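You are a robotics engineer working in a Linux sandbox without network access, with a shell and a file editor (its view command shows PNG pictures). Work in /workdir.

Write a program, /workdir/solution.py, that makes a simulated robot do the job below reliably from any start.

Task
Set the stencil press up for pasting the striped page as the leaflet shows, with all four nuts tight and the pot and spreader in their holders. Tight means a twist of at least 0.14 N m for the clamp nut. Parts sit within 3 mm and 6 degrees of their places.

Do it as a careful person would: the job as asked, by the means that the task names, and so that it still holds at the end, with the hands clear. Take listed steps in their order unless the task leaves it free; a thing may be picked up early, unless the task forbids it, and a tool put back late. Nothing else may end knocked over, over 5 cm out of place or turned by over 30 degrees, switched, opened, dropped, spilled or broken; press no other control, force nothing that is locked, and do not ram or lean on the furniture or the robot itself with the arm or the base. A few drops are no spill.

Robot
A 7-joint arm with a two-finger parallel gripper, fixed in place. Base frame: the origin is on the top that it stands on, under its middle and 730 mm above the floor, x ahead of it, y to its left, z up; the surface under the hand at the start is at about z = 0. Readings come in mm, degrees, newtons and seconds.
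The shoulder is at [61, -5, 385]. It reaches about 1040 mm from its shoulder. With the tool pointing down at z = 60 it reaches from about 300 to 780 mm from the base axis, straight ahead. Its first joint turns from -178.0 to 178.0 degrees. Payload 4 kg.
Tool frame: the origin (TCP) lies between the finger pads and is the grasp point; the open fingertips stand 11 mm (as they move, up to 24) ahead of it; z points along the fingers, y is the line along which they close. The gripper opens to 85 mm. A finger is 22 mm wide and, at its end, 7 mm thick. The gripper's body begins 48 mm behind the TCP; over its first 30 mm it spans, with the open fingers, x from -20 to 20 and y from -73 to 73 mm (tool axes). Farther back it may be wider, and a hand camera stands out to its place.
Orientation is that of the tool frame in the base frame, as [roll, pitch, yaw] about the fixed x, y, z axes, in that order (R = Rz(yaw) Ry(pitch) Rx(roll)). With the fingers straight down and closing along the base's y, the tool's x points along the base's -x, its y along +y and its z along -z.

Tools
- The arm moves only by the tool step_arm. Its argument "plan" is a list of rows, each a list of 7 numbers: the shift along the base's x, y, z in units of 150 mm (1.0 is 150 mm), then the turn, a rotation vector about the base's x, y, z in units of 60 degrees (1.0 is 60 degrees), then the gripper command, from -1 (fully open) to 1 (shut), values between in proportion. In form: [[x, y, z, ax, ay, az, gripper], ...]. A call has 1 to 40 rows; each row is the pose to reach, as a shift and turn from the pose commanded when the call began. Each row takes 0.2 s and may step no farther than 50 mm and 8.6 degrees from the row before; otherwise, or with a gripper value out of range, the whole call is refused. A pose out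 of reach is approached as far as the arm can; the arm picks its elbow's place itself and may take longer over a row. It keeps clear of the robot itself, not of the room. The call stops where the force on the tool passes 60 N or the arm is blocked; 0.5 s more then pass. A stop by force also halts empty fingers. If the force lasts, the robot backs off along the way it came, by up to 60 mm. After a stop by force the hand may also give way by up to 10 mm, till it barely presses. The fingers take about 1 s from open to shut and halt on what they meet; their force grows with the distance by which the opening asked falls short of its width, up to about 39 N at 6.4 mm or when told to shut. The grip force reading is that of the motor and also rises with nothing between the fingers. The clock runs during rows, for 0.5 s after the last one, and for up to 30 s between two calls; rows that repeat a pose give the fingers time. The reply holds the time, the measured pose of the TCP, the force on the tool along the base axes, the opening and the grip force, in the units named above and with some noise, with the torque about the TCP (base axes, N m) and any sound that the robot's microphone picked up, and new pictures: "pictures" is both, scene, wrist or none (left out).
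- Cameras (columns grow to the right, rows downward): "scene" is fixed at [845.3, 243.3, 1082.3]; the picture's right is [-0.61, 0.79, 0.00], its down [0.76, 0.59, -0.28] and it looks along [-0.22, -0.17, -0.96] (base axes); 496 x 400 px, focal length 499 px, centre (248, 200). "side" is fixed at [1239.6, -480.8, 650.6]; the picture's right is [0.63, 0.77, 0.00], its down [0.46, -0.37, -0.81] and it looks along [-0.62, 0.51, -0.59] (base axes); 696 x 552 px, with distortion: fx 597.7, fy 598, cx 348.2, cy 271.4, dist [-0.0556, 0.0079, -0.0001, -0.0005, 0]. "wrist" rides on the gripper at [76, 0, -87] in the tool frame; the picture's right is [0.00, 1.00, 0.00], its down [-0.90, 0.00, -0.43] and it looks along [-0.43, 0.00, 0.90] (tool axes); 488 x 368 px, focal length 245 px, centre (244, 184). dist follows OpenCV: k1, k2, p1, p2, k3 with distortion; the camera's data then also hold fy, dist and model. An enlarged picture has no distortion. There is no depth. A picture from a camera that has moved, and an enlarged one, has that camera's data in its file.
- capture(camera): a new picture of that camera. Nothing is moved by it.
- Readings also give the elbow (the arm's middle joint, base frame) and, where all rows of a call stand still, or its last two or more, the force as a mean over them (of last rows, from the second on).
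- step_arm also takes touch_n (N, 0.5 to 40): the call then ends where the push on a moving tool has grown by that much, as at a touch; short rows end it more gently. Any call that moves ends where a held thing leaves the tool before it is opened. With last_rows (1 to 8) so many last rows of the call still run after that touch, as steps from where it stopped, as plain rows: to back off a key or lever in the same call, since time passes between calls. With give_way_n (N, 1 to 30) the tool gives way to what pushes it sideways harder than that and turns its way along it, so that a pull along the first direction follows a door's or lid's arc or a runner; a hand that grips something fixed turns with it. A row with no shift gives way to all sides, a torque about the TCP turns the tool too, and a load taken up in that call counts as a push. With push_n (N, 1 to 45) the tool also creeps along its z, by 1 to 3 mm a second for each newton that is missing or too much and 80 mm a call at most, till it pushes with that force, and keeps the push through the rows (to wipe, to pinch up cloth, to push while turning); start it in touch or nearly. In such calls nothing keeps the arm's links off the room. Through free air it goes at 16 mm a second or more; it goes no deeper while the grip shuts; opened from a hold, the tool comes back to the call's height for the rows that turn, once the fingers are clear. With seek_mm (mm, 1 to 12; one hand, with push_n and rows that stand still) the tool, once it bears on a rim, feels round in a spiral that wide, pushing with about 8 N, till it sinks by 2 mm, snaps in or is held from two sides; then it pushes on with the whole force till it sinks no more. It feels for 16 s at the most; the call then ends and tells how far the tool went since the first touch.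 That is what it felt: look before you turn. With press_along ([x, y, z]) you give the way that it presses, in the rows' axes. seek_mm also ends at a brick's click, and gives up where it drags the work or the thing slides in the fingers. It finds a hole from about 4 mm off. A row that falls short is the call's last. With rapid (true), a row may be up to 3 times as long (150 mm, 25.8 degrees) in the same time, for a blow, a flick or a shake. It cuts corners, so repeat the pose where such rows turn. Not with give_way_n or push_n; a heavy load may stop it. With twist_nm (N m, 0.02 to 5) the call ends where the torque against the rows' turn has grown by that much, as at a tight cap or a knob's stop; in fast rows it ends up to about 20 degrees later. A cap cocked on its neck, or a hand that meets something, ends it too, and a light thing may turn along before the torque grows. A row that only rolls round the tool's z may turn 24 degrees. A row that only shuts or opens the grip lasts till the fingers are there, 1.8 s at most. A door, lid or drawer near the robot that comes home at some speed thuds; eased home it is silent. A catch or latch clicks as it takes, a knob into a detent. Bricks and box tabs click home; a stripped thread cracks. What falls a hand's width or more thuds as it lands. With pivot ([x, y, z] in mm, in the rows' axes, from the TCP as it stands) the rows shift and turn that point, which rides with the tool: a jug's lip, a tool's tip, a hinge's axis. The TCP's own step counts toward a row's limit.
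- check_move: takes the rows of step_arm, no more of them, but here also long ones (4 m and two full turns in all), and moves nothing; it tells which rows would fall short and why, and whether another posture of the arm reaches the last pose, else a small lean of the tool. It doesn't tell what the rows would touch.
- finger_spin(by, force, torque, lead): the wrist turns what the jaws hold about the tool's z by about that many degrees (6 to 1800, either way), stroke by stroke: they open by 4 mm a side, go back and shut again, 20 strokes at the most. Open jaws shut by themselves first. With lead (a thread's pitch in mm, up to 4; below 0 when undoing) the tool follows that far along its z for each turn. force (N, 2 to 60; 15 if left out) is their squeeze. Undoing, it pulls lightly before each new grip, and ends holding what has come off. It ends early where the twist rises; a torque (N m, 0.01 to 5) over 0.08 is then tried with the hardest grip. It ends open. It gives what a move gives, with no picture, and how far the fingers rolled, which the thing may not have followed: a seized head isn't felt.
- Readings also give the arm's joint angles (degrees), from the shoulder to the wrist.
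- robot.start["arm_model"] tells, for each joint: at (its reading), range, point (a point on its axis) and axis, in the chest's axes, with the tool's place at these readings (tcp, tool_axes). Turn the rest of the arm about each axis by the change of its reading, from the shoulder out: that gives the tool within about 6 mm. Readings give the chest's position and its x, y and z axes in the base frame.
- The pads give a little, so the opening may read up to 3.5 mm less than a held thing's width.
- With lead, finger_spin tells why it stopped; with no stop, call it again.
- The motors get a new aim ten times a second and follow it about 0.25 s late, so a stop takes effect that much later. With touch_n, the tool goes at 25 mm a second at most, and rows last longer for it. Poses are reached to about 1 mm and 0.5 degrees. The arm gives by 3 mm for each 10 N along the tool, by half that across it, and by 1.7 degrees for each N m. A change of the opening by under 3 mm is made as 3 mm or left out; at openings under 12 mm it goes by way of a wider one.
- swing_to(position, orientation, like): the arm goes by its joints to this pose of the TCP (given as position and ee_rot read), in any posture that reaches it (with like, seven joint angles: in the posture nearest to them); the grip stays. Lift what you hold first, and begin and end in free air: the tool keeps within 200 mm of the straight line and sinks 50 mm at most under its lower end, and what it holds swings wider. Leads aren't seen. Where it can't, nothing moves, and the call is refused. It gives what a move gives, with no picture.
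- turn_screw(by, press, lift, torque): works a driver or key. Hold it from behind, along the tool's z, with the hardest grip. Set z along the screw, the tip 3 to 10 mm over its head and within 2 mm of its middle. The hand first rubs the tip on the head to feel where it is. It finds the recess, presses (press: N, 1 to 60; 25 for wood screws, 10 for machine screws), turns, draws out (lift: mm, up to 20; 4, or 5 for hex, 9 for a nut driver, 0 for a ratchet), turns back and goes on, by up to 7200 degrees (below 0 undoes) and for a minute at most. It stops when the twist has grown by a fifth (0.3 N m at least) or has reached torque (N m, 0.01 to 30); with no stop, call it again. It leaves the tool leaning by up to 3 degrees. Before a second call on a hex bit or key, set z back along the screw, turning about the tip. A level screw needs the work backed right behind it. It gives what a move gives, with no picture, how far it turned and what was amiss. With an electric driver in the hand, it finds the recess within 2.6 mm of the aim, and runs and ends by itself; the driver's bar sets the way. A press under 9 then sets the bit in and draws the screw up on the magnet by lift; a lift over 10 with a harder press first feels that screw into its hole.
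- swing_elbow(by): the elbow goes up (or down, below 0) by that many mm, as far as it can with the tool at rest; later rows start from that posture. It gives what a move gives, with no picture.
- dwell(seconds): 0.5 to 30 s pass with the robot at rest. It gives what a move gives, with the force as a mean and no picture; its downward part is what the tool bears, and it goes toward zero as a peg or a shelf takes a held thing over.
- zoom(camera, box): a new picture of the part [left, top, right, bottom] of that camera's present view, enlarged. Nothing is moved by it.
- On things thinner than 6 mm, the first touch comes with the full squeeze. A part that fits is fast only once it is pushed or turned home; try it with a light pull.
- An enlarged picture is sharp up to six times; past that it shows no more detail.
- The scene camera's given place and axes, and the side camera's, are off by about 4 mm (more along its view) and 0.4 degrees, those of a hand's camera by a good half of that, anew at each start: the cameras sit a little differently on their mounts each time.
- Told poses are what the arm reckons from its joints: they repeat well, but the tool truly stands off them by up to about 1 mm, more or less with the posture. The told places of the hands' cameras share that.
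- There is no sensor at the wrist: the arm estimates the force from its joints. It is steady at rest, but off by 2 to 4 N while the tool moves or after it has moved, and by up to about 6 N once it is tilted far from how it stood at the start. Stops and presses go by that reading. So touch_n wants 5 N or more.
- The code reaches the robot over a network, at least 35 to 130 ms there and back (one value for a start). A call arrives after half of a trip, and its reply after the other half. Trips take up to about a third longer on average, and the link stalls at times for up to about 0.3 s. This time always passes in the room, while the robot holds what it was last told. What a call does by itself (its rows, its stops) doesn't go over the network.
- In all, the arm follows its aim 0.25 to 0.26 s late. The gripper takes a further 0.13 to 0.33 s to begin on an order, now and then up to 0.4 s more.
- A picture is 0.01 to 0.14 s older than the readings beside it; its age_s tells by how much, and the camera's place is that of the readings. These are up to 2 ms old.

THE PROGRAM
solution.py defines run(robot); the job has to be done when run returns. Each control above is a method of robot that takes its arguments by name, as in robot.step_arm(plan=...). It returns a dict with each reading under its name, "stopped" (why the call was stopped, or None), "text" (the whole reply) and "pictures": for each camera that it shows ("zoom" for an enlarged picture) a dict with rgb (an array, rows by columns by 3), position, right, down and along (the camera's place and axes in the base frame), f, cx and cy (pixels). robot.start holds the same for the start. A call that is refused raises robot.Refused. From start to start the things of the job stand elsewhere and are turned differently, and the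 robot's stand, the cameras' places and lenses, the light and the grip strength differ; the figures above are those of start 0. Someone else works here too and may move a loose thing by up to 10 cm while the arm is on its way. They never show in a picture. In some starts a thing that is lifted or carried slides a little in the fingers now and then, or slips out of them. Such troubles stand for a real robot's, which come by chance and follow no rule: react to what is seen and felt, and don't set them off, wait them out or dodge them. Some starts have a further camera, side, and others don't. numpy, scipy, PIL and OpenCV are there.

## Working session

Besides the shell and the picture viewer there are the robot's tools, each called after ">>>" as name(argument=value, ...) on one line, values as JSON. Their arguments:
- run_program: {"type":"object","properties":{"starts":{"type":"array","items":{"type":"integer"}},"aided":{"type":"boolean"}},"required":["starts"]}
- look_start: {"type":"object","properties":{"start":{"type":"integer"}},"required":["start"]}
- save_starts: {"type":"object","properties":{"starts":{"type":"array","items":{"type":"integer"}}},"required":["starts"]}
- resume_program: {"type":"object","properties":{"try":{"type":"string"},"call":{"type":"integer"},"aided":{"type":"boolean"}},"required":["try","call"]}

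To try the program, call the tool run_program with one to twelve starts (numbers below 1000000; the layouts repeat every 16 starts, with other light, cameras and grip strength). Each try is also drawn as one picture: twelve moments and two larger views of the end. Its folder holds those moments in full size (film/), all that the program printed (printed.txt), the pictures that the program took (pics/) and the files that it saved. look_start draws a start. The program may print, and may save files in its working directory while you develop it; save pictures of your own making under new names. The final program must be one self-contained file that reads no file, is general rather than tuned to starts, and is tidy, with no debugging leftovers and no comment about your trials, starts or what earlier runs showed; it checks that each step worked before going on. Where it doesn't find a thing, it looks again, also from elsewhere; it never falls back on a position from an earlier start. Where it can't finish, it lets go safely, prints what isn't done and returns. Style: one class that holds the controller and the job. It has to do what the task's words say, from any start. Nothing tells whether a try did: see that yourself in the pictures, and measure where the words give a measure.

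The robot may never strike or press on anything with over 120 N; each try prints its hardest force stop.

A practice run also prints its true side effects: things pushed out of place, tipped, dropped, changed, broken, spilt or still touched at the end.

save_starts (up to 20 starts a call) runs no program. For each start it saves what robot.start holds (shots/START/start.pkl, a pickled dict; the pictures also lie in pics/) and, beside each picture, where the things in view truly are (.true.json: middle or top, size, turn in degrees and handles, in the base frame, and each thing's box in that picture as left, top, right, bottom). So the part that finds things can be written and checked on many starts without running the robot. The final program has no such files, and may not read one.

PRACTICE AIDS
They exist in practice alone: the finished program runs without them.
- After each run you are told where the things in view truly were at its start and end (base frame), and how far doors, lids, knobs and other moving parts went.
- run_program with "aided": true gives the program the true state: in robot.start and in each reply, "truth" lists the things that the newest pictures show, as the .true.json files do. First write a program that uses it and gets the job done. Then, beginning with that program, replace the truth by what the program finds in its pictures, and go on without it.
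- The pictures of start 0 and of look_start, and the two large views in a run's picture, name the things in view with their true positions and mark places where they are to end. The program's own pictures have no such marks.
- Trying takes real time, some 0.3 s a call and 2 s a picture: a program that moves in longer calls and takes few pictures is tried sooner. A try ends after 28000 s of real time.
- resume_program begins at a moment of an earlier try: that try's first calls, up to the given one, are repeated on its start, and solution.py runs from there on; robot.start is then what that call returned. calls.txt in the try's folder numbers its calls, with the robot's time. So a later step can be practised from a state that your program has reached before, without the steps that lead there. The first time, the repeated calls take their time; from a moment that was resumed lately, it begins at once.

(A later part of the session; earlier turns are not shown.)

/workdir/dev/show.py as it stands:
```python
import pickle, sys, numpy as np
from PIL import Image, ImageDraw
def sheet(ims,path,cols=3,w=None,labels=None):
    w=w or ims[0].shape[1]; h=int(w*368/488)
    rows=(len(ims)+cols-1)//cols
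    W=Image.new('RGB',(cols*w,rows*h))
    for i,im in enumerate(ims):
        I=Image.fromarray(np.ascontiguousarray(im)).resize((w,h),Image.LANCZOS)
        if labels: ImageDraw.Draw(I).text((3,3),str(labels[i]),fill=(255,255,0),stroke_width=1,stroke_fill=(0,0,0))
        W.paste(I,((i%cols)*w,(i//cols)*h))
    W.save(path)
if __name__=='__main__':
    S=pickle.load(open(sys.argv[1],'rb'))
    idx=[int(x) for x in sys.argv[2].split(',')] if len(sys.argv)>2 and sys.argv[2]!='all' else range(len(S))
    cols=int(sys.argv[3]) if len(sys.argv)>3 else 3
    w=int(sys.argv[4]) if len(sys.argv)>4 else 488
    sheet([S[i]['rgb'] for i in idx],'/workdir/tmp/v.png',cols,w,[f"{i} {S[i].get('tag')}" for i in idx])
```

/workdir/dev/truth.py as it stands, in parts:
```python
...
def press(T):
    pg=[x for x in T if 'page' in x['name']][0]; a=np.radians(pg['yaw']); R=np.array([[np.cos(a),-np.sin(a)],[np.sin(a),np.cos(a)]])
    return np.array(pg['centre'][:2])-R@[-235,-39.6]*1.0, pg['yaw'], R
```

View /workdir/tmp/v.png

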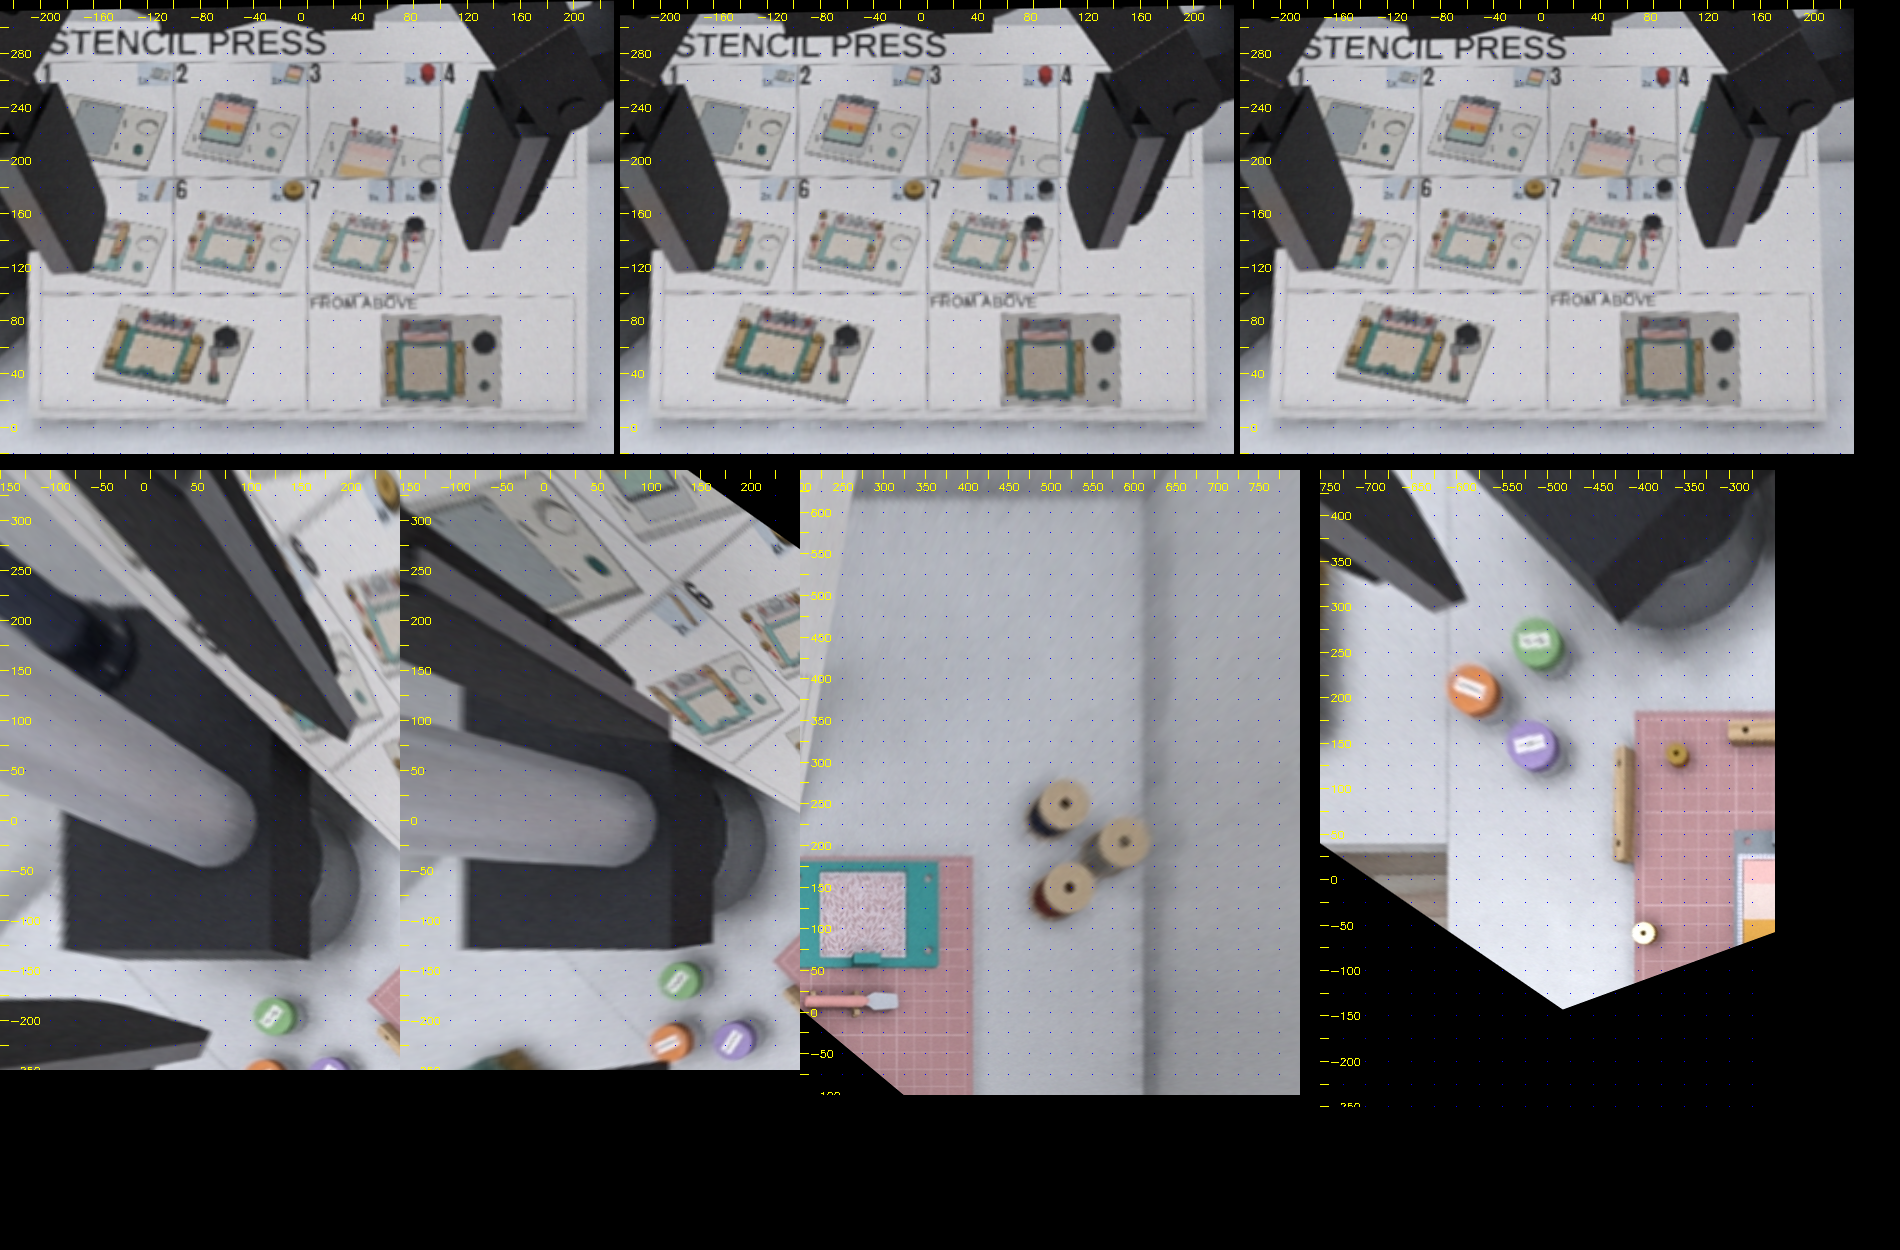

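```bash
cd /workdir
mkdir -p src; cat > build.sh <<'EOF'
#!/bin/sh
cat /workdir/src/[0-9]*.py > /workdir/press.py && python3 -c "import sys; sys.path.insert(0,'/workdir'); import press"
EOF
chmod +x build.sh
cat > src/10_head.py <<'EOF'
"""Sets the stencil press up as its leaflet shows.

Every part is found by fitting a model of its edges to pictures of the hand camera, which is
first calibrated on the press. Grasps are planned against a model of the room, and each part is
measured again in the hand and at its place. Lengths are mm, angles degrees, poses 4 x 4.
The press frame lies on the table under the middle of the press, with y towards the leaflet.
"""
from functools import lru_cache
from itertools import product
from types import SimpleNamespace as Record

import cv2
import numpy as np
from scipy.spatial.transform import Rotation

X, Y, Z = np.eye(3)


# ---------------------------------------------------------------- poses

def shift(*offset):
    pose = np.eye(4)
    pose[:3, 3] = np.ravel(offset)
    return pose


def turn(axis, angle=1.0):
    pose = np.eye(4)
    pose[:3, :3] = cv2.Rodrigues(np.radians(angle) * np.asarray(axis, float))[0]
    return pose


def inverse(pose):
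    return np.linalg.inv(pose)


def carry(pose, points):
    return np.asarray(points, float) @ pose[:3, :3].T + pose[:3, 3]


def unit(vectors):
    return vectors / np.maximum(np.linalg.norm(vectors, axis=-1, keepdims=True), 1e-9)


def angle_between(a, b):
    return np.degrees(np.arctan2(np.linalg.norm(np.cross(a, b)), np.dot(a, b)))


def difference(start, end):
    """The shift and the rotation vector that lead from one pose to another."""
    spin = Rotation.from_matrix(end[:3, :3] @ start[:3, :3].T).as_rotvec(degrees=True)
    return end[:3, 3] - start[:3, 3], spin


def moved(pose, offset, spin=(0, 0, 0)):
    """The pose shifted, and turned about its own origin, along the base's axes."""
    result = turn(spin) @ pose
    result[:3, 3] = pose[:3, 3] + offset
    return result


def aimed(pose, column, direction):
    """The pose after the least turn that lays one of its axes along a direction."""
    axis = pose[:3, column]
    return moved(pose, 0, unit(np.cross(axis, direction)) * angle_between(axis, direction))


def distance(a, b):
    """How far apart the origins of two poses are."""
    return np.linalg.norm(a[:3, 3] - b[:3, 3])


# ---------------------------------------------------------------- solids

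def box(x0, x1, y0, y1, z0, z1):
    return [(x0 + x1) / 2, (y0 + y1) / 2, (z0 + z1) / 2,
            abs(x1 - x0) / 2, abs(y1 - y0) / 2, abs(z1 - z0) / 2, 0]


def cylinder(x, y, radius, z0, z1):
    return [x, y, (z0 + z1) / 2, radius, radius, abs(z1 - z0) / 2, 1]


def posed(solids, pose):
    """Rows of [middle, half sizes, round or not, axes] in the frame that the pose is given in."""
    solids = np.array(solids, float)
    axes = np.tile(pose[:3, :3].ravel(), (len(solids), 1))
    return np.hstack([carry(pose, solids[:, :3]), solids[:, 3:7], axes])


def within(solids, points):
    """The points in the frame of each solid."""
    return (points[None] - solids[:, None, :3]) @ solids[:, 7:].reshape(-1, 3, 3)


def gaps(solids, points):
    """The signed distance of each point (columns) from each solid (rows)."""
    local = within(solids, points)
    beyond = np.abs(local) - solids[:, None, 3:6]
    rounds = solids[:, 6] > 0
    beyond[rounds, :, 0] = np.linalg.norm(local[rounds, :, :2], axis=2) - solids[rounds, 3:4]
    beyond[rounds, :, 1] = -1e3
    return np.linalg.norm(np.maximum(beyond, 0), axis=2) + np.minimum(beyond.max(2), 0)


def clearance(solids, points, limit=60.0):
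    """The least distance between points and solids, up to a limit."""
    middle = points.mean(0)
    radius = np.linalg.norm(points - middle, axis=1).max()
    near = gaps(solids, middle[None])[:, 0] < radius + limit
    return min(gaps(solids[near], points).min(), limit) if near.any() else limit


def hidden(solids, eye, points):
    """Which points have a solid between themselves and the eye."""
    start = within(solids, eye[None])
    ray = within(solids, points) - start
    ray[np.abs(ray) < 1e-9] = 1e-9
    half = solids[:, None, 3:6]
    first, last = (-np.sign(ray) * half - start) / ray, (np.sign(ray) * half - start) / ray
    enter, leave = first.max(2), last.min(2)
    rounds = solids[:, 6] > 0
    flat_start, flat_ray = start[rounds, :, :2], ray[rounds, :, :2]
    a, b = (flat_ray ** 2).sum(2), (flat_start * flat_ray).sum(2)
    root = b * b - a * ((flat_start ** 2).sum(2) - solids[rounds, 3:4] ** 2)
    width = np.sqrt(np.maximum(root, 0))
    enter[rounds] = np.maximum(enter[rounds], (-b - width) / a)
    leave[rounds] = np.minimum(leave[rounds], (-b + width) / a)
    return ((enter < leave) & (enter < 1) & (enter > 0)).any(0)


def surface(solids, spacing):
    """Points all over the surfaces of solids."""
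    points = []
    for *middle, hx, hy, hz, is_round in solids:
        counts = [int(np.ceil(2 * half / spacing)) + 1 for half in (hx, hy, hz)]
        cube = np.array(list(product(*(np.linspace(-1, 1, count) for count in counts))))
        cube = cube[np.abs(cube).max(1) == 1]
        if is_round:
            cube[:, :2] = unit(cube[:, :2]) * np.abs(cube[:, :2]).max(1, keepdims=True)
        points.append(cube * [hx, hy, hz] + middle)
    return np.vstack(points)


# ---------------------------------------------------------------- edges
# An edge sample is a row of: point, tangent, the normals of its two faces, the way outward,
# the change of colour to expect on that way (weights of red, green and blue), and its sort.

PRINTED, SHARP, OUTLINE = range(3)
ANY = (0, 0, 0)
DARK = (1 / 3, 1 / 3, 1 / 3)
LIGHT = (-1 / 3, -1 / 3, -1 / 3)
RED = (-0.7, 0.7, 0)
TEAL = (1, -0.7, -0.3)
YELLOW = (-0.15, -0.75, 0.9)
NOT_PINK = (0.8, -0.8, 0)


def circle(x, y, radius, count=32):
    angles = np.arange(count) * 2 * np.pi / count
    normals = np.stack([np.cos(angles), np.sin(angles), 0 * angles], 1)
    return [x, y, 0] + radius * normals, normals


def polygon(corners, spacing, margin=2.0):
    """Points and outward normals along a polygon that runs anticlockwise."""
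    corners = np.array([[x, y, 0.0] for x, y in corners])
    points, normals = [], []
    for start, end in zip(corners, np.roll(corners, -1, 0)):
        length, along = np.linalg.norm(end - start), unit(end - start)
        for run in np.linspace(margin, length - margin, max(5, int(length / spacing))):
            points.append(start + run * along)
            normals.append(np.cross(along, Z))
    return np.array(points), np.array(normals)


def rectangle(x0, x1, y0, y1, spacing, margin=2.0):
    return polygon([(x0, y0), (x1, y0), (x1, y1), (x0, y1)], spacing, margin)


def samples(points, tangents, face_a, face_b, outward, colour, sort):
    columns = np.broadcast_arrays(points, tangents, face_a, face_b, outward, np.array(colour))
    return np.hstack([*columns, np.full((len(points), 1), sort)])


def mark(line, z, colour, side=1):
    """A line on a flat face, such as the rim of a hole."""
    points, normals = line
    return samples(points + z * Z, np.cross(Z, normals), side * Z, side * Z, normals, colour,
                   PRINTED)


def rim(line, z, side, colour, sort=SHARP):
    """The top (side 1) or bottom (side -1) edge of an upright wall."""
    points, normals = line
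    return samples(points + z * Z, np.cross(Z, normals), side * Z, normals, normals + side * Z,
                   colour, sort)


def wall(x, y, radius, heights, colour):
    """The two lines along which a round wall is seen in outline."""
    points, normals = circle(x, y, radius, 36)
    before, after = carry(turn(Z, -5), normals), carry(turn(Z, 5), normals)
    return np.vstack([samples(points + z * Z, Z, before, after, normals, colour, OUTLINE)
                      for z in heights])


def relaid(edges, pose):
    edges = edges.copy()
    edges[:, :15] = (edges[:, :15].reshape(-1, 5, 3) @ pose[:3, :3].T).reshape(-1, 15)
    edges[:, :3] += pose[:3, 3]
    return edges


def shape(solids, edges, spacing=4.0):
    skin = surface(solids, spacing)
    return Record(solids=solids, edges=np.vstack(edges), skin=skin,
                  radius=np.linalg.norm(skin, axis=1).max())


# ---------------------------------------------------------------- the kit

STUDS = [(-111, 24), (41, 24), (-111, -60), (41, -60)]
PIN_HOLES = [(-77, 78), (7, 78)]
WELL, SOCKET = (97, 40), (97, -55)
BOARD_TOP, RECESS_FLOOR, PRESS_TOP, SOCKET_TOP, STUD_TOP = 8, 19, 22, 38, 47
LEAFLET_FACE = turn(X, 60) @ shift(0, 0, 3)
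LEAFLET_PICTURES = [[(56, 16), (146, 16), (146, 86), (56, 86)],
                    [(-159, 39), (-63, 19), (-40, 72), (-133, 93)]]
BLADE = [(-2, 28), (2, 28), (9.8, 39), (7.8, 64), (-7.8, 64), (-9.8, 39)]
BOTH_SIDES = (1, -1)

SHAPES = {
    "press": shape(
        [box(-133, 133, -102, 102, BOARD_TOP, RECESS_FLOOR),
         box(-133, -93, -102, 102, 15, PRESS_TOP), box(23, 133, -102, 102, 15, PRESS_TOP),
         box(-93, 23, -102, -89, 15, PRESS_TOP), box(-93, 23, 91, 102, 15, PRESS_TOP),
         cylinder(*SOCKET, 12, PRESS_TOP, SOCKET_TOP),
         *(cylinder(*stud, 3, PRESS_TOP, STUD_TOP - 1) for stud in STUDS)],
        [rim(rectangle(-133, 133, -102, 102, 5), PRESS_TOP, 1, NOT_PINK),
         mark(rectangle(-93, 23, -89, 91, 6), PRESS_TOP, DARK),
         mark(circle(*WELL, 27.6), PRESS_TOP, ANY),
         rim(circle(*SOCKET, 12), SOCKET_TOP, 1, TEAL),
         wall(*SOCKET, 12, range(25, 37, 2), TEAL),
         mark(circle(*SOCKET, 6.7, 20), SOCKET_TOP, DARK),
         *(mark(circle(*hole, 3.43, 16), RECESS_FLOOR, DARK) for hole in PIN_HOLES),
         *(mark(circle(*stud, 2.02, 12), STUD_TOP, ANY) for stud in STUDS),
         *(wall(*stud, 3, np.arange(38, 44.1, 1.5), ANY) for stud in STUDS)], 30),
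    "leaflet": shape(
        [box(-212, 212, 0, 306, -12, 0)],
        [relaid(mark(polygon(corners, 5), 0, DARK), LEAFLET_FACE) for corners in LEAFLET_PICTURES]
        + [relaid(mark(circle(133, 63, 8.5), 0, DARK), LEAFLET_FACE)], 100),
    "page": shape(
        [box(-57, 57, -89, 89, 0, 2.8), box(-15, 15, 70, 84, 2.8, 15)],
        [mark(rectangle(-52.6, 52.6, -85.2, 63, 4), 3, LIGHT),
         rim(rectangle(-57, 57, -89, 89, 6), 2.8, 1, ANY, OUTLINE),
         rim(rectangle(-57, 57, -89, 89, 6), 0, -1, ANY, OUTLINE),
         *(mark(circle(x, 77, 3.7, 24), 2.8, ANY) for x in (-42, 42))], 9),
    "stencil": shape(
        [box(-88, 88, -62, 62, 0, 3), box(-15, 15, -62, -50, 3, 15)],
        [rim(rectangle(-88, 88, -62, 62, 4, 5), 3, 1, TEAL, OUTLINE),
         rim(rectangle(-88, 88, -62, 62, 4, 5), 0, -1, TEAL, OUTLINE),
         rim(rectangle(-14.7, 14.7, -61.7, -50.3, 2), 14.7, 1, ANY, OUTLINE),
         mark(rectangle(-50, 50, -50, 50, 6), 3, ANY),
         *(mark(circle(x, y, 3.9, 20), 3, ANY) for x in (-76, 76) for y in (-42, 42))], 9),
    "bar": shape(
        [box(-10, 10, -60, 60, -6, 6)],
        [*(rim(rectangle(-10, 10, -60, 60, 3, 3), 6 * side, side, YELLOW) for side in BOTH_SIDES),
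         *(mark(circle(0, y, 3.9, 20), 6 * side, DARK, side)
           for y in (-42, 42) for side in BOTH_SIDES)]),
    "nut": shape(
        [cylinder(0, 0, 11, -6, 6)],
        [*(rim(circle(0, 0, 10.85, 48), 6 * side, side, YELLOW) for side in BOTH_SIDES),
         *(mark(circle(0, 0, 3.28, 20), 6 * side, DARK, side) for side in BOTH_SIDES),
         wall(0, 0, 10.85, np.linspace(-4.5, 4.5, 7), YELLOW)]),
    "pin": shape(
        [cylinder(0, 0, 7, -6, 6), cylinder(0, 0, 3, -15, -6)],
        [rim(circle(0, 0, 6.7), 5.7, 1, RED, OUTLINE), rim(circle(0, 0, 7), -6, -1, RED, OUTLINE),
         wall(0, 0, 7, np.linspace(-5, 4, 8), RED),
         wall(0, 0, 3, np.linspace(-13.5, -7, 8), ANY),
         rim(circle(0, 0, 2.8, 20), -14.8, -1, ANY, OUTLINE)], 2.5),
    "pot": shape(
        [cylinder(0, 0, 26, -22, 22)],
        [rim(circle(0, 0, 25.7, 64), 21.7, 1, DARK, OUTLINE),
         rim(circle(0, 0, 26, 64), 12, -1, DARK),
         wall(0, 0, 26, np.linspace(13, 20, 5), DARK),
         wall(0, 0, 26, np.linspace(-19, 10, 12), ANY),
         rim(circle(0, 0, 25.5, 48), -21.5, -1, ANY, OUTLINE)], 7),
    "spreader": shape(
        [cylinder(0, 0, 6, -40, 29), box(-9, 9, -0.6, 0.6, 33, 64)],
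        [wall(0, 0, 6, np.linspace(-37, 22, 30), ANY),
         rim(circle(0, 0, 4.2, 24), -40, -1, ANY),
         *(relaid(mark(polygon(BLADE, 1.5), 0.6 * side, NOT_PINK, side), turn(X, 90))
           for side in BOTH_SIDES)]),
}
SHAPES["leaflet"].solids = [box(-212, 212, 0, 306, -12, 0)]

# What is fixed round the press: table, board, corner blocks, pin rack, spreader rest, walls.
FIXTURES = [box(-2000, 610, -2000, 620, -50, 0), box(-400, 400, -140, 180, 0, BOARD_TOP),
            *(box(104 * x, 141 * x, 73 * y, 110 * y, BOARD_TOP, 17)
              for x, y in product(BOTH_SIDES, BOTH_SIDES)),
            box(-70, 10, 138, 162, BOARD_TOP, 19),
            *(box(x - 3, x + 3, -8, 20, BOARD_TOP, 15) for x in (210, 259)),
            *(box(x - 3, x + 3, y - 3, y + 3, 15, 20) for x in (210, 259) for y in (-4.5, 16.5)),
            box(610, 700, -2000, 700, -700, 2000), box(-2000, 700, 620, 700, -700, 2000)]
STAND = [box(-90, 130, -135, 295, 55, 102), cylinder(0, 0, 115, 0, 60),
         cylinder(60, 0, 52, 100, 440), cylinder(-10, 200, 60, 100, 1500)]


# ---------------------------------------------------------------- the hand

CAMERA_PLACE = np.array([75.7, 0, -87.3])
CAMERA = shift(CAMERA_PLACE) @ turn(Y, -25.5) @ turn(Z, 90)
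WRIST = [box(-20, 20, -68, 68, -90, -48), cylinder(0, 0, 39, -140, -78),
         box(-60, -35, -19, 19, -128, -76)]
BEHIND_CAMERA = [box(35, 98, -16, 16, -120, -76), box(40, 88, -46, 46, -175, -128),
                 cylinder(0, 0, 47, -355, -140)]


def fingertip(opening):
    """How far the fingertips stand ahead of the TCP."""
    return np.interp(opening, [0, 22, 40, 52, 60, 72, 85], [24.2, 24, 22.6, 20.7, 19.1, 15.8, 11.1])


def fingers(opening):
    """The solids of the two finger ends, and those of their links."""
    inner, tip = opening / 2, fingertip(opening)
    ends, links = [], []
    for side in BOTH_SIDES:
        ends += [box(-11, 11, side * inner, side * (inner + 7.5), tip - 38, tip),
                 box(-8, 8, side * inner, side * (inner + 13), tip - 38, tip - 7)]
        links += [box(-19, 19, side * inner, side * (inner + 24), tip - 56, tip - 36),
                  box(-20, 20, 0, side * min(73, inner + 48), tip - 74, tip - 54)]
    return ends, links


@lru_cache(maxsize=None)
def hand_skin(opening):
    """Points on the finger ends, and points on the rest of the hand."""
    ends, links = fingers(opening)
    return surface(ends, 3.8), surface(links + WRIST + BEHIND_CAMERA, 19)


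EOF
cat > src/20_arm.py <<'EOF'
class PressSetter:
    """The controller of the arm and the job."""

    def __init__(self, robot):
        self.robot = robot
        model = robot.start["arm_model"]
        points = np.array(model["point"])
        self.shoulder = np.array([*points[0, :2], robot.start["chest position"][2]])
        self.upper_arm = np.linalg.norm(points[3] - points[1])
        self.forearm = np.linalg.norm(points[5] - points[3])
        self.hand_length = np.linalg.norm(model["tcp"] - points[5])
        told = self.camera_pose(robot.start["pictures"]["wrist"]) @ inverse(CAMERA)
        self.bias = np.array(robot.start["position"]) - told[:3, 3]
        self.note(robot.start)
        self.commanded = self.tool.copy()
        self.grip_command = -1.0
        self.mount = np.eye(4)
        self.white = np.ones(3)
        self.press = None
        self.leaflet = None
        self.parts = []
        self.held = None

    # ------------------------------------------------------------ kinematics

    def posture(self, pose):
        """Azimuth, shoulder, elbow, wrist swing (two) and wrist twist; None out of reach."""
        offset = pose[:3, 3] - self.hand_length * pose[:3, 2] - self.shoulder
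        a, b = self.upper_arm, self.forearm
        cosine = (offset @ offset - a * a - b * b) / (2 * a * b)
        elbow = np.arccos(np.clip(cosine, -1, 1))
        pitch = np.arctan2(np.hypot(*offset[:2]), offset[2])
        pitch -= np.arctan2(b * np.sin(elbow), a + b * np.cos(elbow))
        arm = np.degrees([np.arctan2(offset[1], offset[0]), pitch, elbow])
        wrist = (turn(Z, arm[0]) @ turn(Y, arm[1] + arm[2])).T[:3, :3] @ pose[:3, :3]
        swing = unit(np.array([-wrist[1, 2], wrist[0, 2], 0]))
        swing *= np.degrees(np.arccos(np.clip(wrist[2, 2], -1, 1)))
        rest = turn(-swing)[:3, :3] @ wrist
        return np.array([*arm, *swing[:2], np.degrees(np.arctan2(rest[1, 0], -rest[0, 0]))])

    def pose_of(self, posture):
        azimuth, pitch, elbow, swing_x, swing_y, twist = posture
        return (shift(self.shoulder) @ turn(Z, azimuth) @ turn(Y, pitch)
                @ shift(0, 0, self.upper_arm) @ turn(Y, elbow) @ shift(0, 0, self.forearm)
                @ turn([swing_x, swing_y, 0]) @ turn(Z, 180 - twist)
                @ shift(0, 0, self.hand_length))

    @staticmethod
    def joint_angles(posture):
        azimuth, pitch, elbow, swing_x, swing_y, twist = posture
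        side = 1 if swing_y >= 0 else -1
        roll = np.degrees(np.arctan2(side * swing_x, side * swing_y))
        return [azimuth, pitch, 0.0, elbow, roll, side * np.hypot(swing_x, swing_y), twist - roll]

    def reachable(self, pose):
        posture = self.posture(pose)
        azimuth, _, _, elbow, _, bend, roll = self.joint_angles(posture)
        return (20 < elbow < 141 and abs(azimuth) < 150 and abs(bend) < 108
                and abs(posture[5]) < 160 and abs(roll) < 165)

    def present_posture(self):
        posture, roll = self.posture(self.tool), self.reading["joint angles"][6]
        if abs(posture[5] - roll) > 240:
            posture[5] += 360 * np.sign(roll)
        return posture

    # ------------------------------------------------------------ the room

    def solids(self, without=None):
        """Everything that is known to stand in the room."""
        found = [posed(STAND, np.eye(4)), posed(FIXTURES + SHAPES["press"].solids, self.press)]
        if self.leaflet is not None:
            found.append(posed(SHAPES["leaflet"].solids, self.leaflet @ LEAFLET_FACE))
        found += [posed(SHAPES[part.kind].solids, part.pose) for part in self.parts
                  if part is not without and part is not self.held]
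        return np.vstack(found)

    def hand_fits(self, pose, opening, solids, finger_gap, body_gap):
        ends, body = hand_skin(round(opening))
        return (clearance(solids, carry(pose, ends), finger_gap) >= finger_gap
                and clearance(solids, carry(pose, body), body_gap) >= body_gap)

    def arm_fits(self, posture):
        """Whether the two long links keep clear of the leaflet."""
        if self.leaflet is None:
            return True
        upper = shift(self.shoulder) @ turn(Z, posture[0]) @ turn(Y, posture[1])
        lower = upper @ shift(0, 0, self.upper_arm) @ turn(Y, posture[2])
        line = np.linspace(0.1, 1, 10)[:, None] * Z
        points = np.vstack([carry(upper, line * self.upper_arm), carry(lower, line * self.forearm)])
        leaflet = posed(SHAPES["leaflet"].solids, self.leaflet @ LEAFLET_FACE)
        return gaps(leaflet, points).min() > 68

    # ------------------------------------------------------------ moving

    def note(self, reply):
        self.reading = reply
        self.tool = shift(np.array(reply["position"]) - self.bias)
        self.tool[:3, :3] = Rotation.from_euler("xyz", reply["ee_rot"], degrees=True).as_matrix()
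        self.opening = reply["opening"]

    def follow(self, poses, **options):
        """Runs through the poses; tells why the arm stopped early, or None."""
        for first in range(0, len(poses), 40):
            chunk = poses[first:first + 40]
            steps = [difference(self.commanded, pose) for pose in chunk]
            plan = [[*(offset / 150).tolist(), *(spin / 60).tolist(), float(self.grip_command)]
                    for offset, spin in steps]
            self.note(self.robot.step_arm(plan=plan, **options))
            if self.reading["stopped"]:
                self.commanded = self.tool.copy()
                return self.reading["stopped"]
            self.commanded = chunk[-1].copy()
        return None

    @staticmethod
    def between(start, end, step):
        offset, spin = difference(start, end)
        count = max(1, int(np.ceil(max(np.linalg.norm(offset) / step, np.linalg.norm(spin) / 8))))
        return [moved(start, offset * k / count, spin * k / count) for k in range(1, count + 1)]

    def glide(self, target, step=15.0, **options):
        """Goes along a straight line, by so many mm a row."""
        return self.follow(self.between(self.commanded, target, step), **options)

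    def set_opening(self, opening):
        self.grip_command = np.clip(1 - 2 * opening / 85, -1, 1)
        self.follow([self.commanded])

    def route(self, target):
        """Poses through free air to the target, arching as high as need be; None if none do."""
        start, end = self.present_posture(), self.posture(target)
        solids = self.solids()
        load = None if self.held is None else carry(self.held.in_hand, SHAPES[self.held.kind].skin)
        count = int(max(np.abs(end - start).max() / 7, distance(self.tool, target) / 25, 2)) + 1

        def room(pose):
            ends, body = hand_skin(round(self.opening))
            points = [ends[::4], body] + ([] if load is None else [load])
            return min(clearance(solids, carry(pose, cloud), 25) for cloud in points)

        ends_room = np.array([room(self.tool), room(target)])
        for arch in (0, 4, 8, 13, 20, 28, 38):
            shares = np.linspace(0, 1, count + arch // 2 + 1)[1:-1]
            poses = []
            for share in shares:
                posture = start + share * (end - start)
                posture[1] -= arch * np.sqrt(np.sin(np.pi * share))
                pose = self.pose_of(posture)
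                gone = np.array([distance(pose, self.tool), distance(pose, target)])
                needed = min(22, *(ends_room - 2 + 0.15 * gone))
                if not self.arm_fits(posture) or room(pose) < needed:
                    break
                poses.append(pose)
            else:
                return poses + [target]
        return None

    def travel(self, target):
        """Goes through free air to the target; tells whether the tool got there."""
        for _ in range(3):
            corners = self.route(target)
            if corners is None:
                return False
            rows = self.rows_along([self.commanded] + corners)
            stopped = self.follow(rows)
            if stopped and self.held is not None and self.opening < 3:
                return False
            offset, spin = difference(self.tool, target)
            if np.linalg.norm(offset) < 3 and np.linalg.norm(spin) < 2:
                return True
            self.commanded = self.tool.copy()
            self.straighten_elbow()
        return False

    @staticmethod
    def rows_along(corners):
        """Rows at an even pace along a chain of poses, slower at both ends."""
        steps = [difference(a, b) for a, b in zip(corners, corners[1:])]
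        lengths = [max(np.linalg.norm(offset) / 42, np.linalg.norm(spin) / 8, 1e-6)
                   for offset, spin in steps]
        ends = np.concatenate([[0], np.cumsum(lengths)])
        paces = np.array([0.5] + [1.0] * int(np.ceil(ends[-1] - 0.9)) + [0.4])
        rows = []
        for run in np.cumsum(paces) * ends[-1] / paces.sum():
            index = min(np.searchsorted(ends, run) - 1, len(steps) - 1)
            share = (run - ends[index]) / lengths[index]
            rows.append(moved(corners[index], steps[index][0] * share, steps[index][1] * share))
        return rows

    def swing(self, target):
        """Goes by the joints into the plain, elbow-up posture at the target."""
        orientation = Rotation.from_matrix(target[:3, :3]).as_euler("xyz", degrees=True)
        try:
            self.note(self.robot.swing_to(
                position=(target[:3, 3] + self.bias).tolist(), orientation=orientation.tolist(),
                like=[float(angle) for angle in self.joint_angles(self.posture(target))]))
        except self.robot.Refused:
            return False
        self.commanded = self.tool.copy() if self.reading["stopped"] else target.copy()
        return not self.reading["stopped"]

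    def straighten_elbow(self):
        """Rises well clear of everything and takes the plain posture there."""
        posture = self.present_posture()
        while self.pose_of(posture)[2, 3] < 400 and posture[1] > -20:
            posture[1] -= 2
        self.follow(self.rows_along([self.commanded, self.pose_of(posture)]))
        posture[2:] = np.clip(posture[2:], [30, -20, 20, -120], [130, 20, 90, 120])
        self.swing(self.pose_of(posture))

EOF
cat > src/30_vision.py <<'EOF'
    # ------------------------------------------------------------ pictures

    @staticmethod
    def camera_pose(picture):
        pose = shift(picture["position"])
        axes = np.array([picture["right"], picture["down"], picture["along"]]).T
        pose[:3, :3] = Rotation.from_matrix(axes).as_matrix()
        return pose

    def view_of(self, picture, on_hand=True):
        told = self.camera_pose(picture)
        return Record(image=cv2.GaussianBlur(picture["rgb"].astype(np.float32), (0, 0), 0.8),
                      told=told, tool=told @ inverse(CAMERA) if on_hand else None,
                      opening=self.opening, focal=picture["f"],
                      centre=np.array([picture["cx"], picture["cy"]]) - 0.5)

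    def eye(self, view):
        """The pose of the camera that took a view."""
        return view.told if view.tool is None else view.told @ self.mount

    def project(self, view, points):
        local = carry(inverse(self.eye(view)), points)
        return view.centre + view.focal * local[..., :2] / np.maximum(local[..., 2:], 1)

    def ray(self, view, pixels):
        flat = (np.asarray(pixels, float) - view.centre) / view.focal
        local = np.concatenate([flat, np.ones_like(flat[..., :1])], -1)
        return unit(local @ self.eye(view)[:3, :3].T)

    def on_level(self, view, pixels, height):
        """Where the rays through pixels meet a level plane."""
        origin, rays = self.eye(view)[:3, 3], self.ray(view, pixels)
        return origin + rays * (height - origin[2]) / np.minimum(rays[..., 2:], -0.05)

    @staticmethod
    def colours(image, pixels):
        """The colours at an array of rows of pixels."""
        pixels = pixels.astype(np.float32)
        return cv2.remap(image, pixels[..., 0], pixels[..., 1], cv2.INTER_LINEAR)

    @staticmethod
    def in_frame(view, pixels, margin=2):
        size = np.array(view.image.shape[1::-1])
        return ((pixels >= margin) & (pixels <= size - 1 - margin)).all(-1)

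    @staticmethod
    def hand_solids(view):
        ends, links = fingers(view.opening)
        solids = posed(ends + links + WRIST, view.tool)
        solids[:, 3:6] += [0.8, 0.2, 0.8]
        return solids

    def look(self, points=None):
        """A picture of the hand camera: whole, or enlarged round some points."""
        if points is None:
            return self.view_of(self.robot.capture(camera="wrist")["pictures"]["wrist"])
        whole = self.robot.start["pictures"]["wrist"]
        size = np.array(whole["rgb"].shape[1::-1], float)
        frame = Record(told=self.tool @ CAMERA, tool=self.tool, focal=whole["f"],
                       centre=np.array([whole["cx"], whole["cy"]]))
        pixels = np.clip(self.project(frame, points), 0, size)
        low, high = pixels.min(0), pixels.max(0)
        half = size / 2 * np.clip(((high - low + 22) / size).max(), 1 / 6, 1)
        middle = np.clip((low + high) / 2, half, size - half)
        if half[0] > 0.47 * size[0]:
            return self.look()
        area = np.concatenate([middle - half, middle + half]).round().tolist()
        return self.view_of(self.robot.zoom(camera="wrist", box=area)["pictures"]["zoom"])

    # ------------------------------------------------------------ fitting edges

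    def visible_edges(self, kind, pose, view, others):
        """The edge samples of a thing that a view should show, in the thing's frame."""
        edges = SHAPES[kind].edges
        eye = self.eye(view)[:3, 3]
        sight = unit(carry(inverse(pose), eye) - edges[:, :3])
        a, b = (edges[:, 6:9] * sight).sum(1), (edges[:, 9:12] * sight).sum(1)
        sort = edges[:, 18]
        outline = (a * b < 0) & (sort != PRINTED)
        crease = (np.minimum(a, b) > 0.15) & (sort == SHARP)
        edges = edges.copy()
        edges[crease, 15:18] = ANY
        keep = outline | crease | ((a > 0.17) & (sort == PRINTED))
        keep &= np.abs((edges[:, 3:6] * sight).sum(1)) < 0.97
        keep &= self.in_frame(view, self.project(view, carry(pose, edges[:, :3])), 5)
        edges, sight = edges[keep], sight[keep]
        if not len(edges):
            return edges
        lifted = carry(pose, edges[:, :3] + 0.5 * edges[:, 12:15] + 1.2 * sight)
        own = [] if kind == "leaflet" else [posed(SHAPES[kind].solids, pose)]
        solids = np.vstack([others, self.hand_solids(view)] + own)
        solids = solids[solids[:, 2] + np.linalg.norm(solids[:, 3:6], axis=1) > lifted[:, 2].min()]
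        return edges[~hidden(solids, eye, lifted)]

    def match_edges(self, edges, pose, view, reach):
        """Searches the picture across each edge sample, as far as the reach (mm)."""
        points = carry(pose, edges[:, :3])
        pixels = self.project(view, points)
        along, outward = (self.project(view, carry(pose, edges[:, :3] + 0.1 * way)) - pixels
                          for way in (edges[:, 3:6], edges[:, 12:15]))
        along = unit(along)
        normals = along[:, ::-1] * [1, -1]
        normals *= np.where((normals * outward).sum(1) < 0, -1, 1)[:, None]
        scale = view.focal / carry(inverse(self.eye(view)), points)[:, 2]
        span = np.maximum(reach * scale, 2.0)
        step = np.maximum(span / 12, 0.5)
        offsets = np.arange(-14, 15) * step[:, None]
        line = pixels[:, None] + offsets[..., None] * normals[:, None]
        aside = (along * np.maximum(step, 1)[:, None])[:, None]
        profile = sum(self.colours(view.image, line + k * aside) for k in (-1, 0, 1)) / 3
        profile /= profile.mean(1, keepdims=True) + 25
        change = (profile[:, 4:] + profile[:, 3:-1] - profile[:, 1:-3] - profile[:, :-4]) / 2
        cue = edges[:, 15:18]
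        known = np.abs(cue).sum(1) > 0
        strength = np.where(known[:, None], (change * cue[:, None]).sum(2),
                            np.linalg.norm(change, axis=2) / 2)
        strength *= self.in_frame(view, line[:, :-4], 0) & self.in_frame(view, line[:, 4:], 0)
        offsets = offsets[:, 2:-2]
        peaks = (strength[:, 1:-1] >= strength[:, :-2]) & (strength[:, 1:-1] > strength[:, 2:])
        rating = peaks * strength[:, 1:-1] * np.exp(-(offsets[:, 1:-1] / span[:, None]) ** 2)
        rating *= np.abs(offsets[:, 1:-1]) <= span[:, None]
        rows, best = np.arange(len(edges)), rating.argmax(1) + 1
        before, peak, after = (strength[rows, best + k] for k in (-1, 0, 1))
        fine = 0.5 * (before - after) / np.minimum(before - 2 * peak + after, -1e-6)
        found = offsets[rows, best] + np.clip(fine, -1, 1) * step
        weight = np.clip((peak - 0.012) / 0.04, 0, 1) * (rating.max(1) > 0)
        return Record(view=view, points=edges[:, :3], normals=normals, scale=scale, span=span,
                      pixels=pixels + found[:, None] * normals, weight=weight, known=known)

    def misses(self, match, pose):
        """How many pixels each sample lies off the edge that was found for it."""
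        pixels = self.project(match.view, carry(pose, match.points))
        return ((pixels - match.pixels) * match.normals).sum(1)

    @staticmethod
    def trust(match, misses, reach):
        """Robust weights of matched samples; far off, only edges of known colour count fully."""
        share = np.where(match.known | (reach < 1.3), 1.0, 0.25)
        noise = np.hypot(0.7, 0.3 * reach * match.scale)
        return match.weight * share / (1 + (misses / noise) ** 2) ** 2 / noise ** 2

    def fit(self, kind, guess, views, reach, spread, axes=None, without=None):
        """The pose of a thing that best explains the views, and the share of edges that agree.

        spread tells how far the guess may be off along and about the axes of a frame.
        """
        others = self.solids(without)
        others = others[others[:, 3:6].max(1) < 500]
        axes = np.eye(3) if axes is None else axes[:3, :3]
        whiten = np.kron(np.eye(2), axes.T) / np.array(spread, float)[:, None]
        prior = whiten.T @ whiten
        pose, matches = guess, []
        reaches = [reach * 0.7 ** k for k in range(12) if reach * 0.7 ** k > 0.55] + [0.5, 0.5]
        for reach in reaches:
            seen = [(self.visible_edges(kind, pose, view, others), view) for view in views]
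            matches = [self.match_edges(edges, pose, view, reach) for edges, view in seen
                       if len(edges) > 4]
            for _ in range(3):
                normal = prior.copy()
                pull = prior @ np.concatenate(difference(guess, pose))
                for match in matches:
                    misses, slopes = self.misses(match, pose), self.slopes(match, pose)
                    weighted = slopes.T * self.trust(match, misses, reach) * max(1, reach) ** 2
                    normal += weighted @ slopes
                    pull += weighted @ misses
                step = -np.linalg.solve(normal, pull)
                pose = moved(pose, step[:3], step[3:])
        agree = [match.weight * (np.abs(self.misses(match, pose)) < 1 + 0.25 * match.scale)
                 for match in matches]
        agree = np.concatenate(agree + [np.zeros(8)])
        return pose, agree.mean()

    def slopes(self, match, pose):
        """How the misses change with a shift and a turn of the pose."""
        eye = self.eye(match.view)
        points = carry(pose, match.points)
        local = carry(inverse(eye), points)
        depthwise = -(match.normals * local[:, :2]).sum(1) / local[:, 2]
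        by_shift = np.column_stack([match.normals, depthwise]) @ eye[:3, :3].T
        by_shift *= (match.view.focal / local[:, 2])[:, None]
        return np.hstack([by_shift, np.radians(np.cross(points - pose[:3, 3], by_shift))])

    def calibrate(self, views):
        """Finds how the camera sits on its mount, together with the pose of the press."""
        def varied(step):
            mount = start_mount @ moved(np.eye(4), step[:3], step[3:6])
            return mount, moved(start_press, step[6:9], step[9] * Z)

        start_mount, start_press, state = self.mount, self.press, np.zeros(10)
        prior = np.diag(1 / np.array([3, 3, 3, 0.4, 0.4, 0.4, 10, 10, 0.06, 3]) ** 2)
        nothing = posed(STAND, np.eye(4))
        for reach in (7, 5, 4, 3, 2, 1.5, 1, 0.7, 0.5):
            seen = [(self.visible_edges("press", self.press, view, nothing), view) for view in views]
            matches = [self.match_edges(edges, self.press, view, reach) for edges, view in seen
                       if len(edges) > 4]

            def all_misses(step):
                self.mount, self.press = varied(step)
                return [self.misses(match, self.press) for match in matches]

            for _ in range(3):
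                nudged = [np.concatenate(all_misses(state + 0.01 * way)) for way in np.eye(10)]
                misses = all_misses(state)
                weights = np.concatenate([self.trust(match, miss, reach)
                                          for match, miss in zip(matches, misses)])
                weights *= 0.2 * max(1, reach) ** 2
                misses = np.concatenate(misses)
                slopes = (np.array(nudged) - misses) / 0.01
                state = state - np.linalg.solve((slopes * weights) @ slopes.T + prior,
                                                (slopes * weights) @ misses + prior @ state)
            self.mount, self.press = varied(state)
        return np.mean(np.abs(misses) < 1.2)

EOF
./build.sh
cat > dev/off.py <<'EOF'
import sys; sys.path.insert(0,'/workdir'); sys.path.insert(0,'/workdir/dev')
import pickle, numpy as np, cv2, time
from press import *
from show import sheet
np.set_printoptions(precision=2,suppress=True,linewidth=170)
class Fake:
    Refused=Exception
    def __init__(s,k): s.start=pickle.load(open(f'/workdir/shots/{k}/start.pkl','rb'))
def views(J,S):
    V=[]
    for s in S:
        J.opening=s['opening']; v=J.view_of(s); v.rgb=s['rgb']; v.tag=s.get('tag'); V.append(v)
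    return V
def overlay(J,v,items,up=2):
    im=cv2.resize(np.clip(getattr(v,'rgb',v.image),0,255).astype(np.uint8),None,fx=up,fy=up,interpolation=cv2.INTER_CUBIC)
    for kind,pose in items:
        e=J.visible_edges(kind,pose,v,posed(STAND,np.eye(4)))
        if len(e)<5: continue
        m=J.match_edges(e,pose,v,.5); ok=m.weight*(np.abs(J.misses(m,pose))<1+.25*m.scale)
        for p,o in zip(J.project(v,carry(pose,e[:,:3])),ok):
            cv2.circle(im,tuple(int(x) for x in np.round(((p+.5)*up-.5)*8)),10,(0,255,0) if o>.5 else (0,0,255),-1,cv2.LINE_AA,3)
    return im
def rel(J,P):
    L=inverse(J.press)@P; return f"{L[:3,3]} z{L[:3,2]} yaw {np.degrees(np.arctan2(L[1,0],L[0,0])):.2f}"
EOF
cat > tmp/t1.py <<'EOF'
import sys; sys.path.insert(0,'/workdir/dev')
from off import *
J=PressSetter(Fake(2)); S=pickle.load(open('runs/007_start2/shots.pkl','rb')); V=views(J,S)
for p in (J.tool,V[6].tool,V[10].tool): print(J.posture(p),np.array(J.joint_angles(J.posture(p))),abs(J.pose_of(J.posture(p))-p).max())
print(S[6]['q'],S[10]['q'])
J.press=shift(536,-8,0)@turn(Z,46)
t=time.time(); print(J.calibrate(V[:6]),difference(np.eye(4),J.mount),J.press[:3,3],time.time()-t)
W=J.press
t=time.time(); pin,s=J.fit('pin',W@shift(139,161,24),V[6:10],4,[5,5,5,20,20,20]); print(rel(J,pin),s,time.time()-t)
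pot,s=J.fit('pot',W@shift(210,-89,30),[V[10],V[12]],4,[5,5,5,20,20,20]); print(rel(J,pot),s)
sp,s=J.fit('spreader',W@shift(239,6,21)@turn(Y,90)@turn(Z,90),[V[11],V[13],V[14]],4,[5,5,5,10,10,10]); print(rel(J,sp),s)
lf,s=J.fit('leaflet',W@shift(-4,246,0)@turn(Z,-5),[V[17],V[21]],8,[10,10,.1,.1,.1,5]); print(rel(J,lf),s, (lf@shift(0,96.5,0))[:3,3])
ims=[overlay(J,V[i],[('pin',pin),('pot',pot),('spreader',sp)]) for i in (7,9,10,11,14)]+[overlay(J,V[i],[('press',J.press),('leaflet',lf)]) for i in (1,18,19)]
S5=pickle.load(open('runs/005_start0/shots.pkl','rb'))
for i,op in ((10,85),(11,85),(13,0),(14,0)):
    s=S5[i]; v=J.view_of(s,False); im=s['rgb'].copy(); T=shift(s['p']); T[:3,:3]=s['R']
    e,l=fingers(op)
    for *c,hx,hy,hz,r in e+l+WRIST+BEHIND_CAMERA:
        pts=surface([[*c,hx,hy,hz,r]],10); h=cv2.convexHull(J.project(v,carry(T,pts)).astype(np.float32)); cv2.polylines(im,[h.astype(np.int32)],True,(0,255,0),1)
    ims.append(im)
sheet(ims,'tmp/v.png',3,650)
EOF
python3 tmp/t1.py
```

```text
[ 15.93  12.96 109.62  -0.08  57.31 164.03] [ 15.93  12.96   0.   109.62  -0.08  57.31 164.12] 5.684341886080802e-14
[ 28.01  43.21 130.75  13.67 -20.48 152.96] [ 28.01  43.21   0.   130.75 -33.71 -24.62 186.68] 2.2737367544323206e-13
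[  -8.37   60.92   68.71  -32.78   42.21 -110.56] [ -8.37  60.92   0.    68.71 -37.83  53.44 -72.73] 1.1368683772161603e-13
[  1.8  50.9 -36.5 129.6 122.2  44.9  40.1] [-18.6  63.4 -21.8  67.8 -13.8  48.2 -87. ]
0.9741824440619621 (array([-1.91, -2.07, -1.11]), array([-0.16,  0.12,  0.08])) [534.17 -10.29  -0.  ] 0.2490239143371582
[137.49 164.52  23.04] z[-0.  0.  1.] yaw 33.01 0.9222318413998867 0.04407906532287598
[209.77 -87.12  30.75] z[ 0.01 -0.    1.  ] yaw 6.54 0.9308926500650267
[239.61   6.8   21.05] z[ 1.   -0.01  0.01] yaw 89.54 0.7783192808468822
[ -3.56 242.87  -0.02] z[0. 0. 1.] yaw -3.91 0.36692681156272844 [296.9  232.06  -0.02]
```

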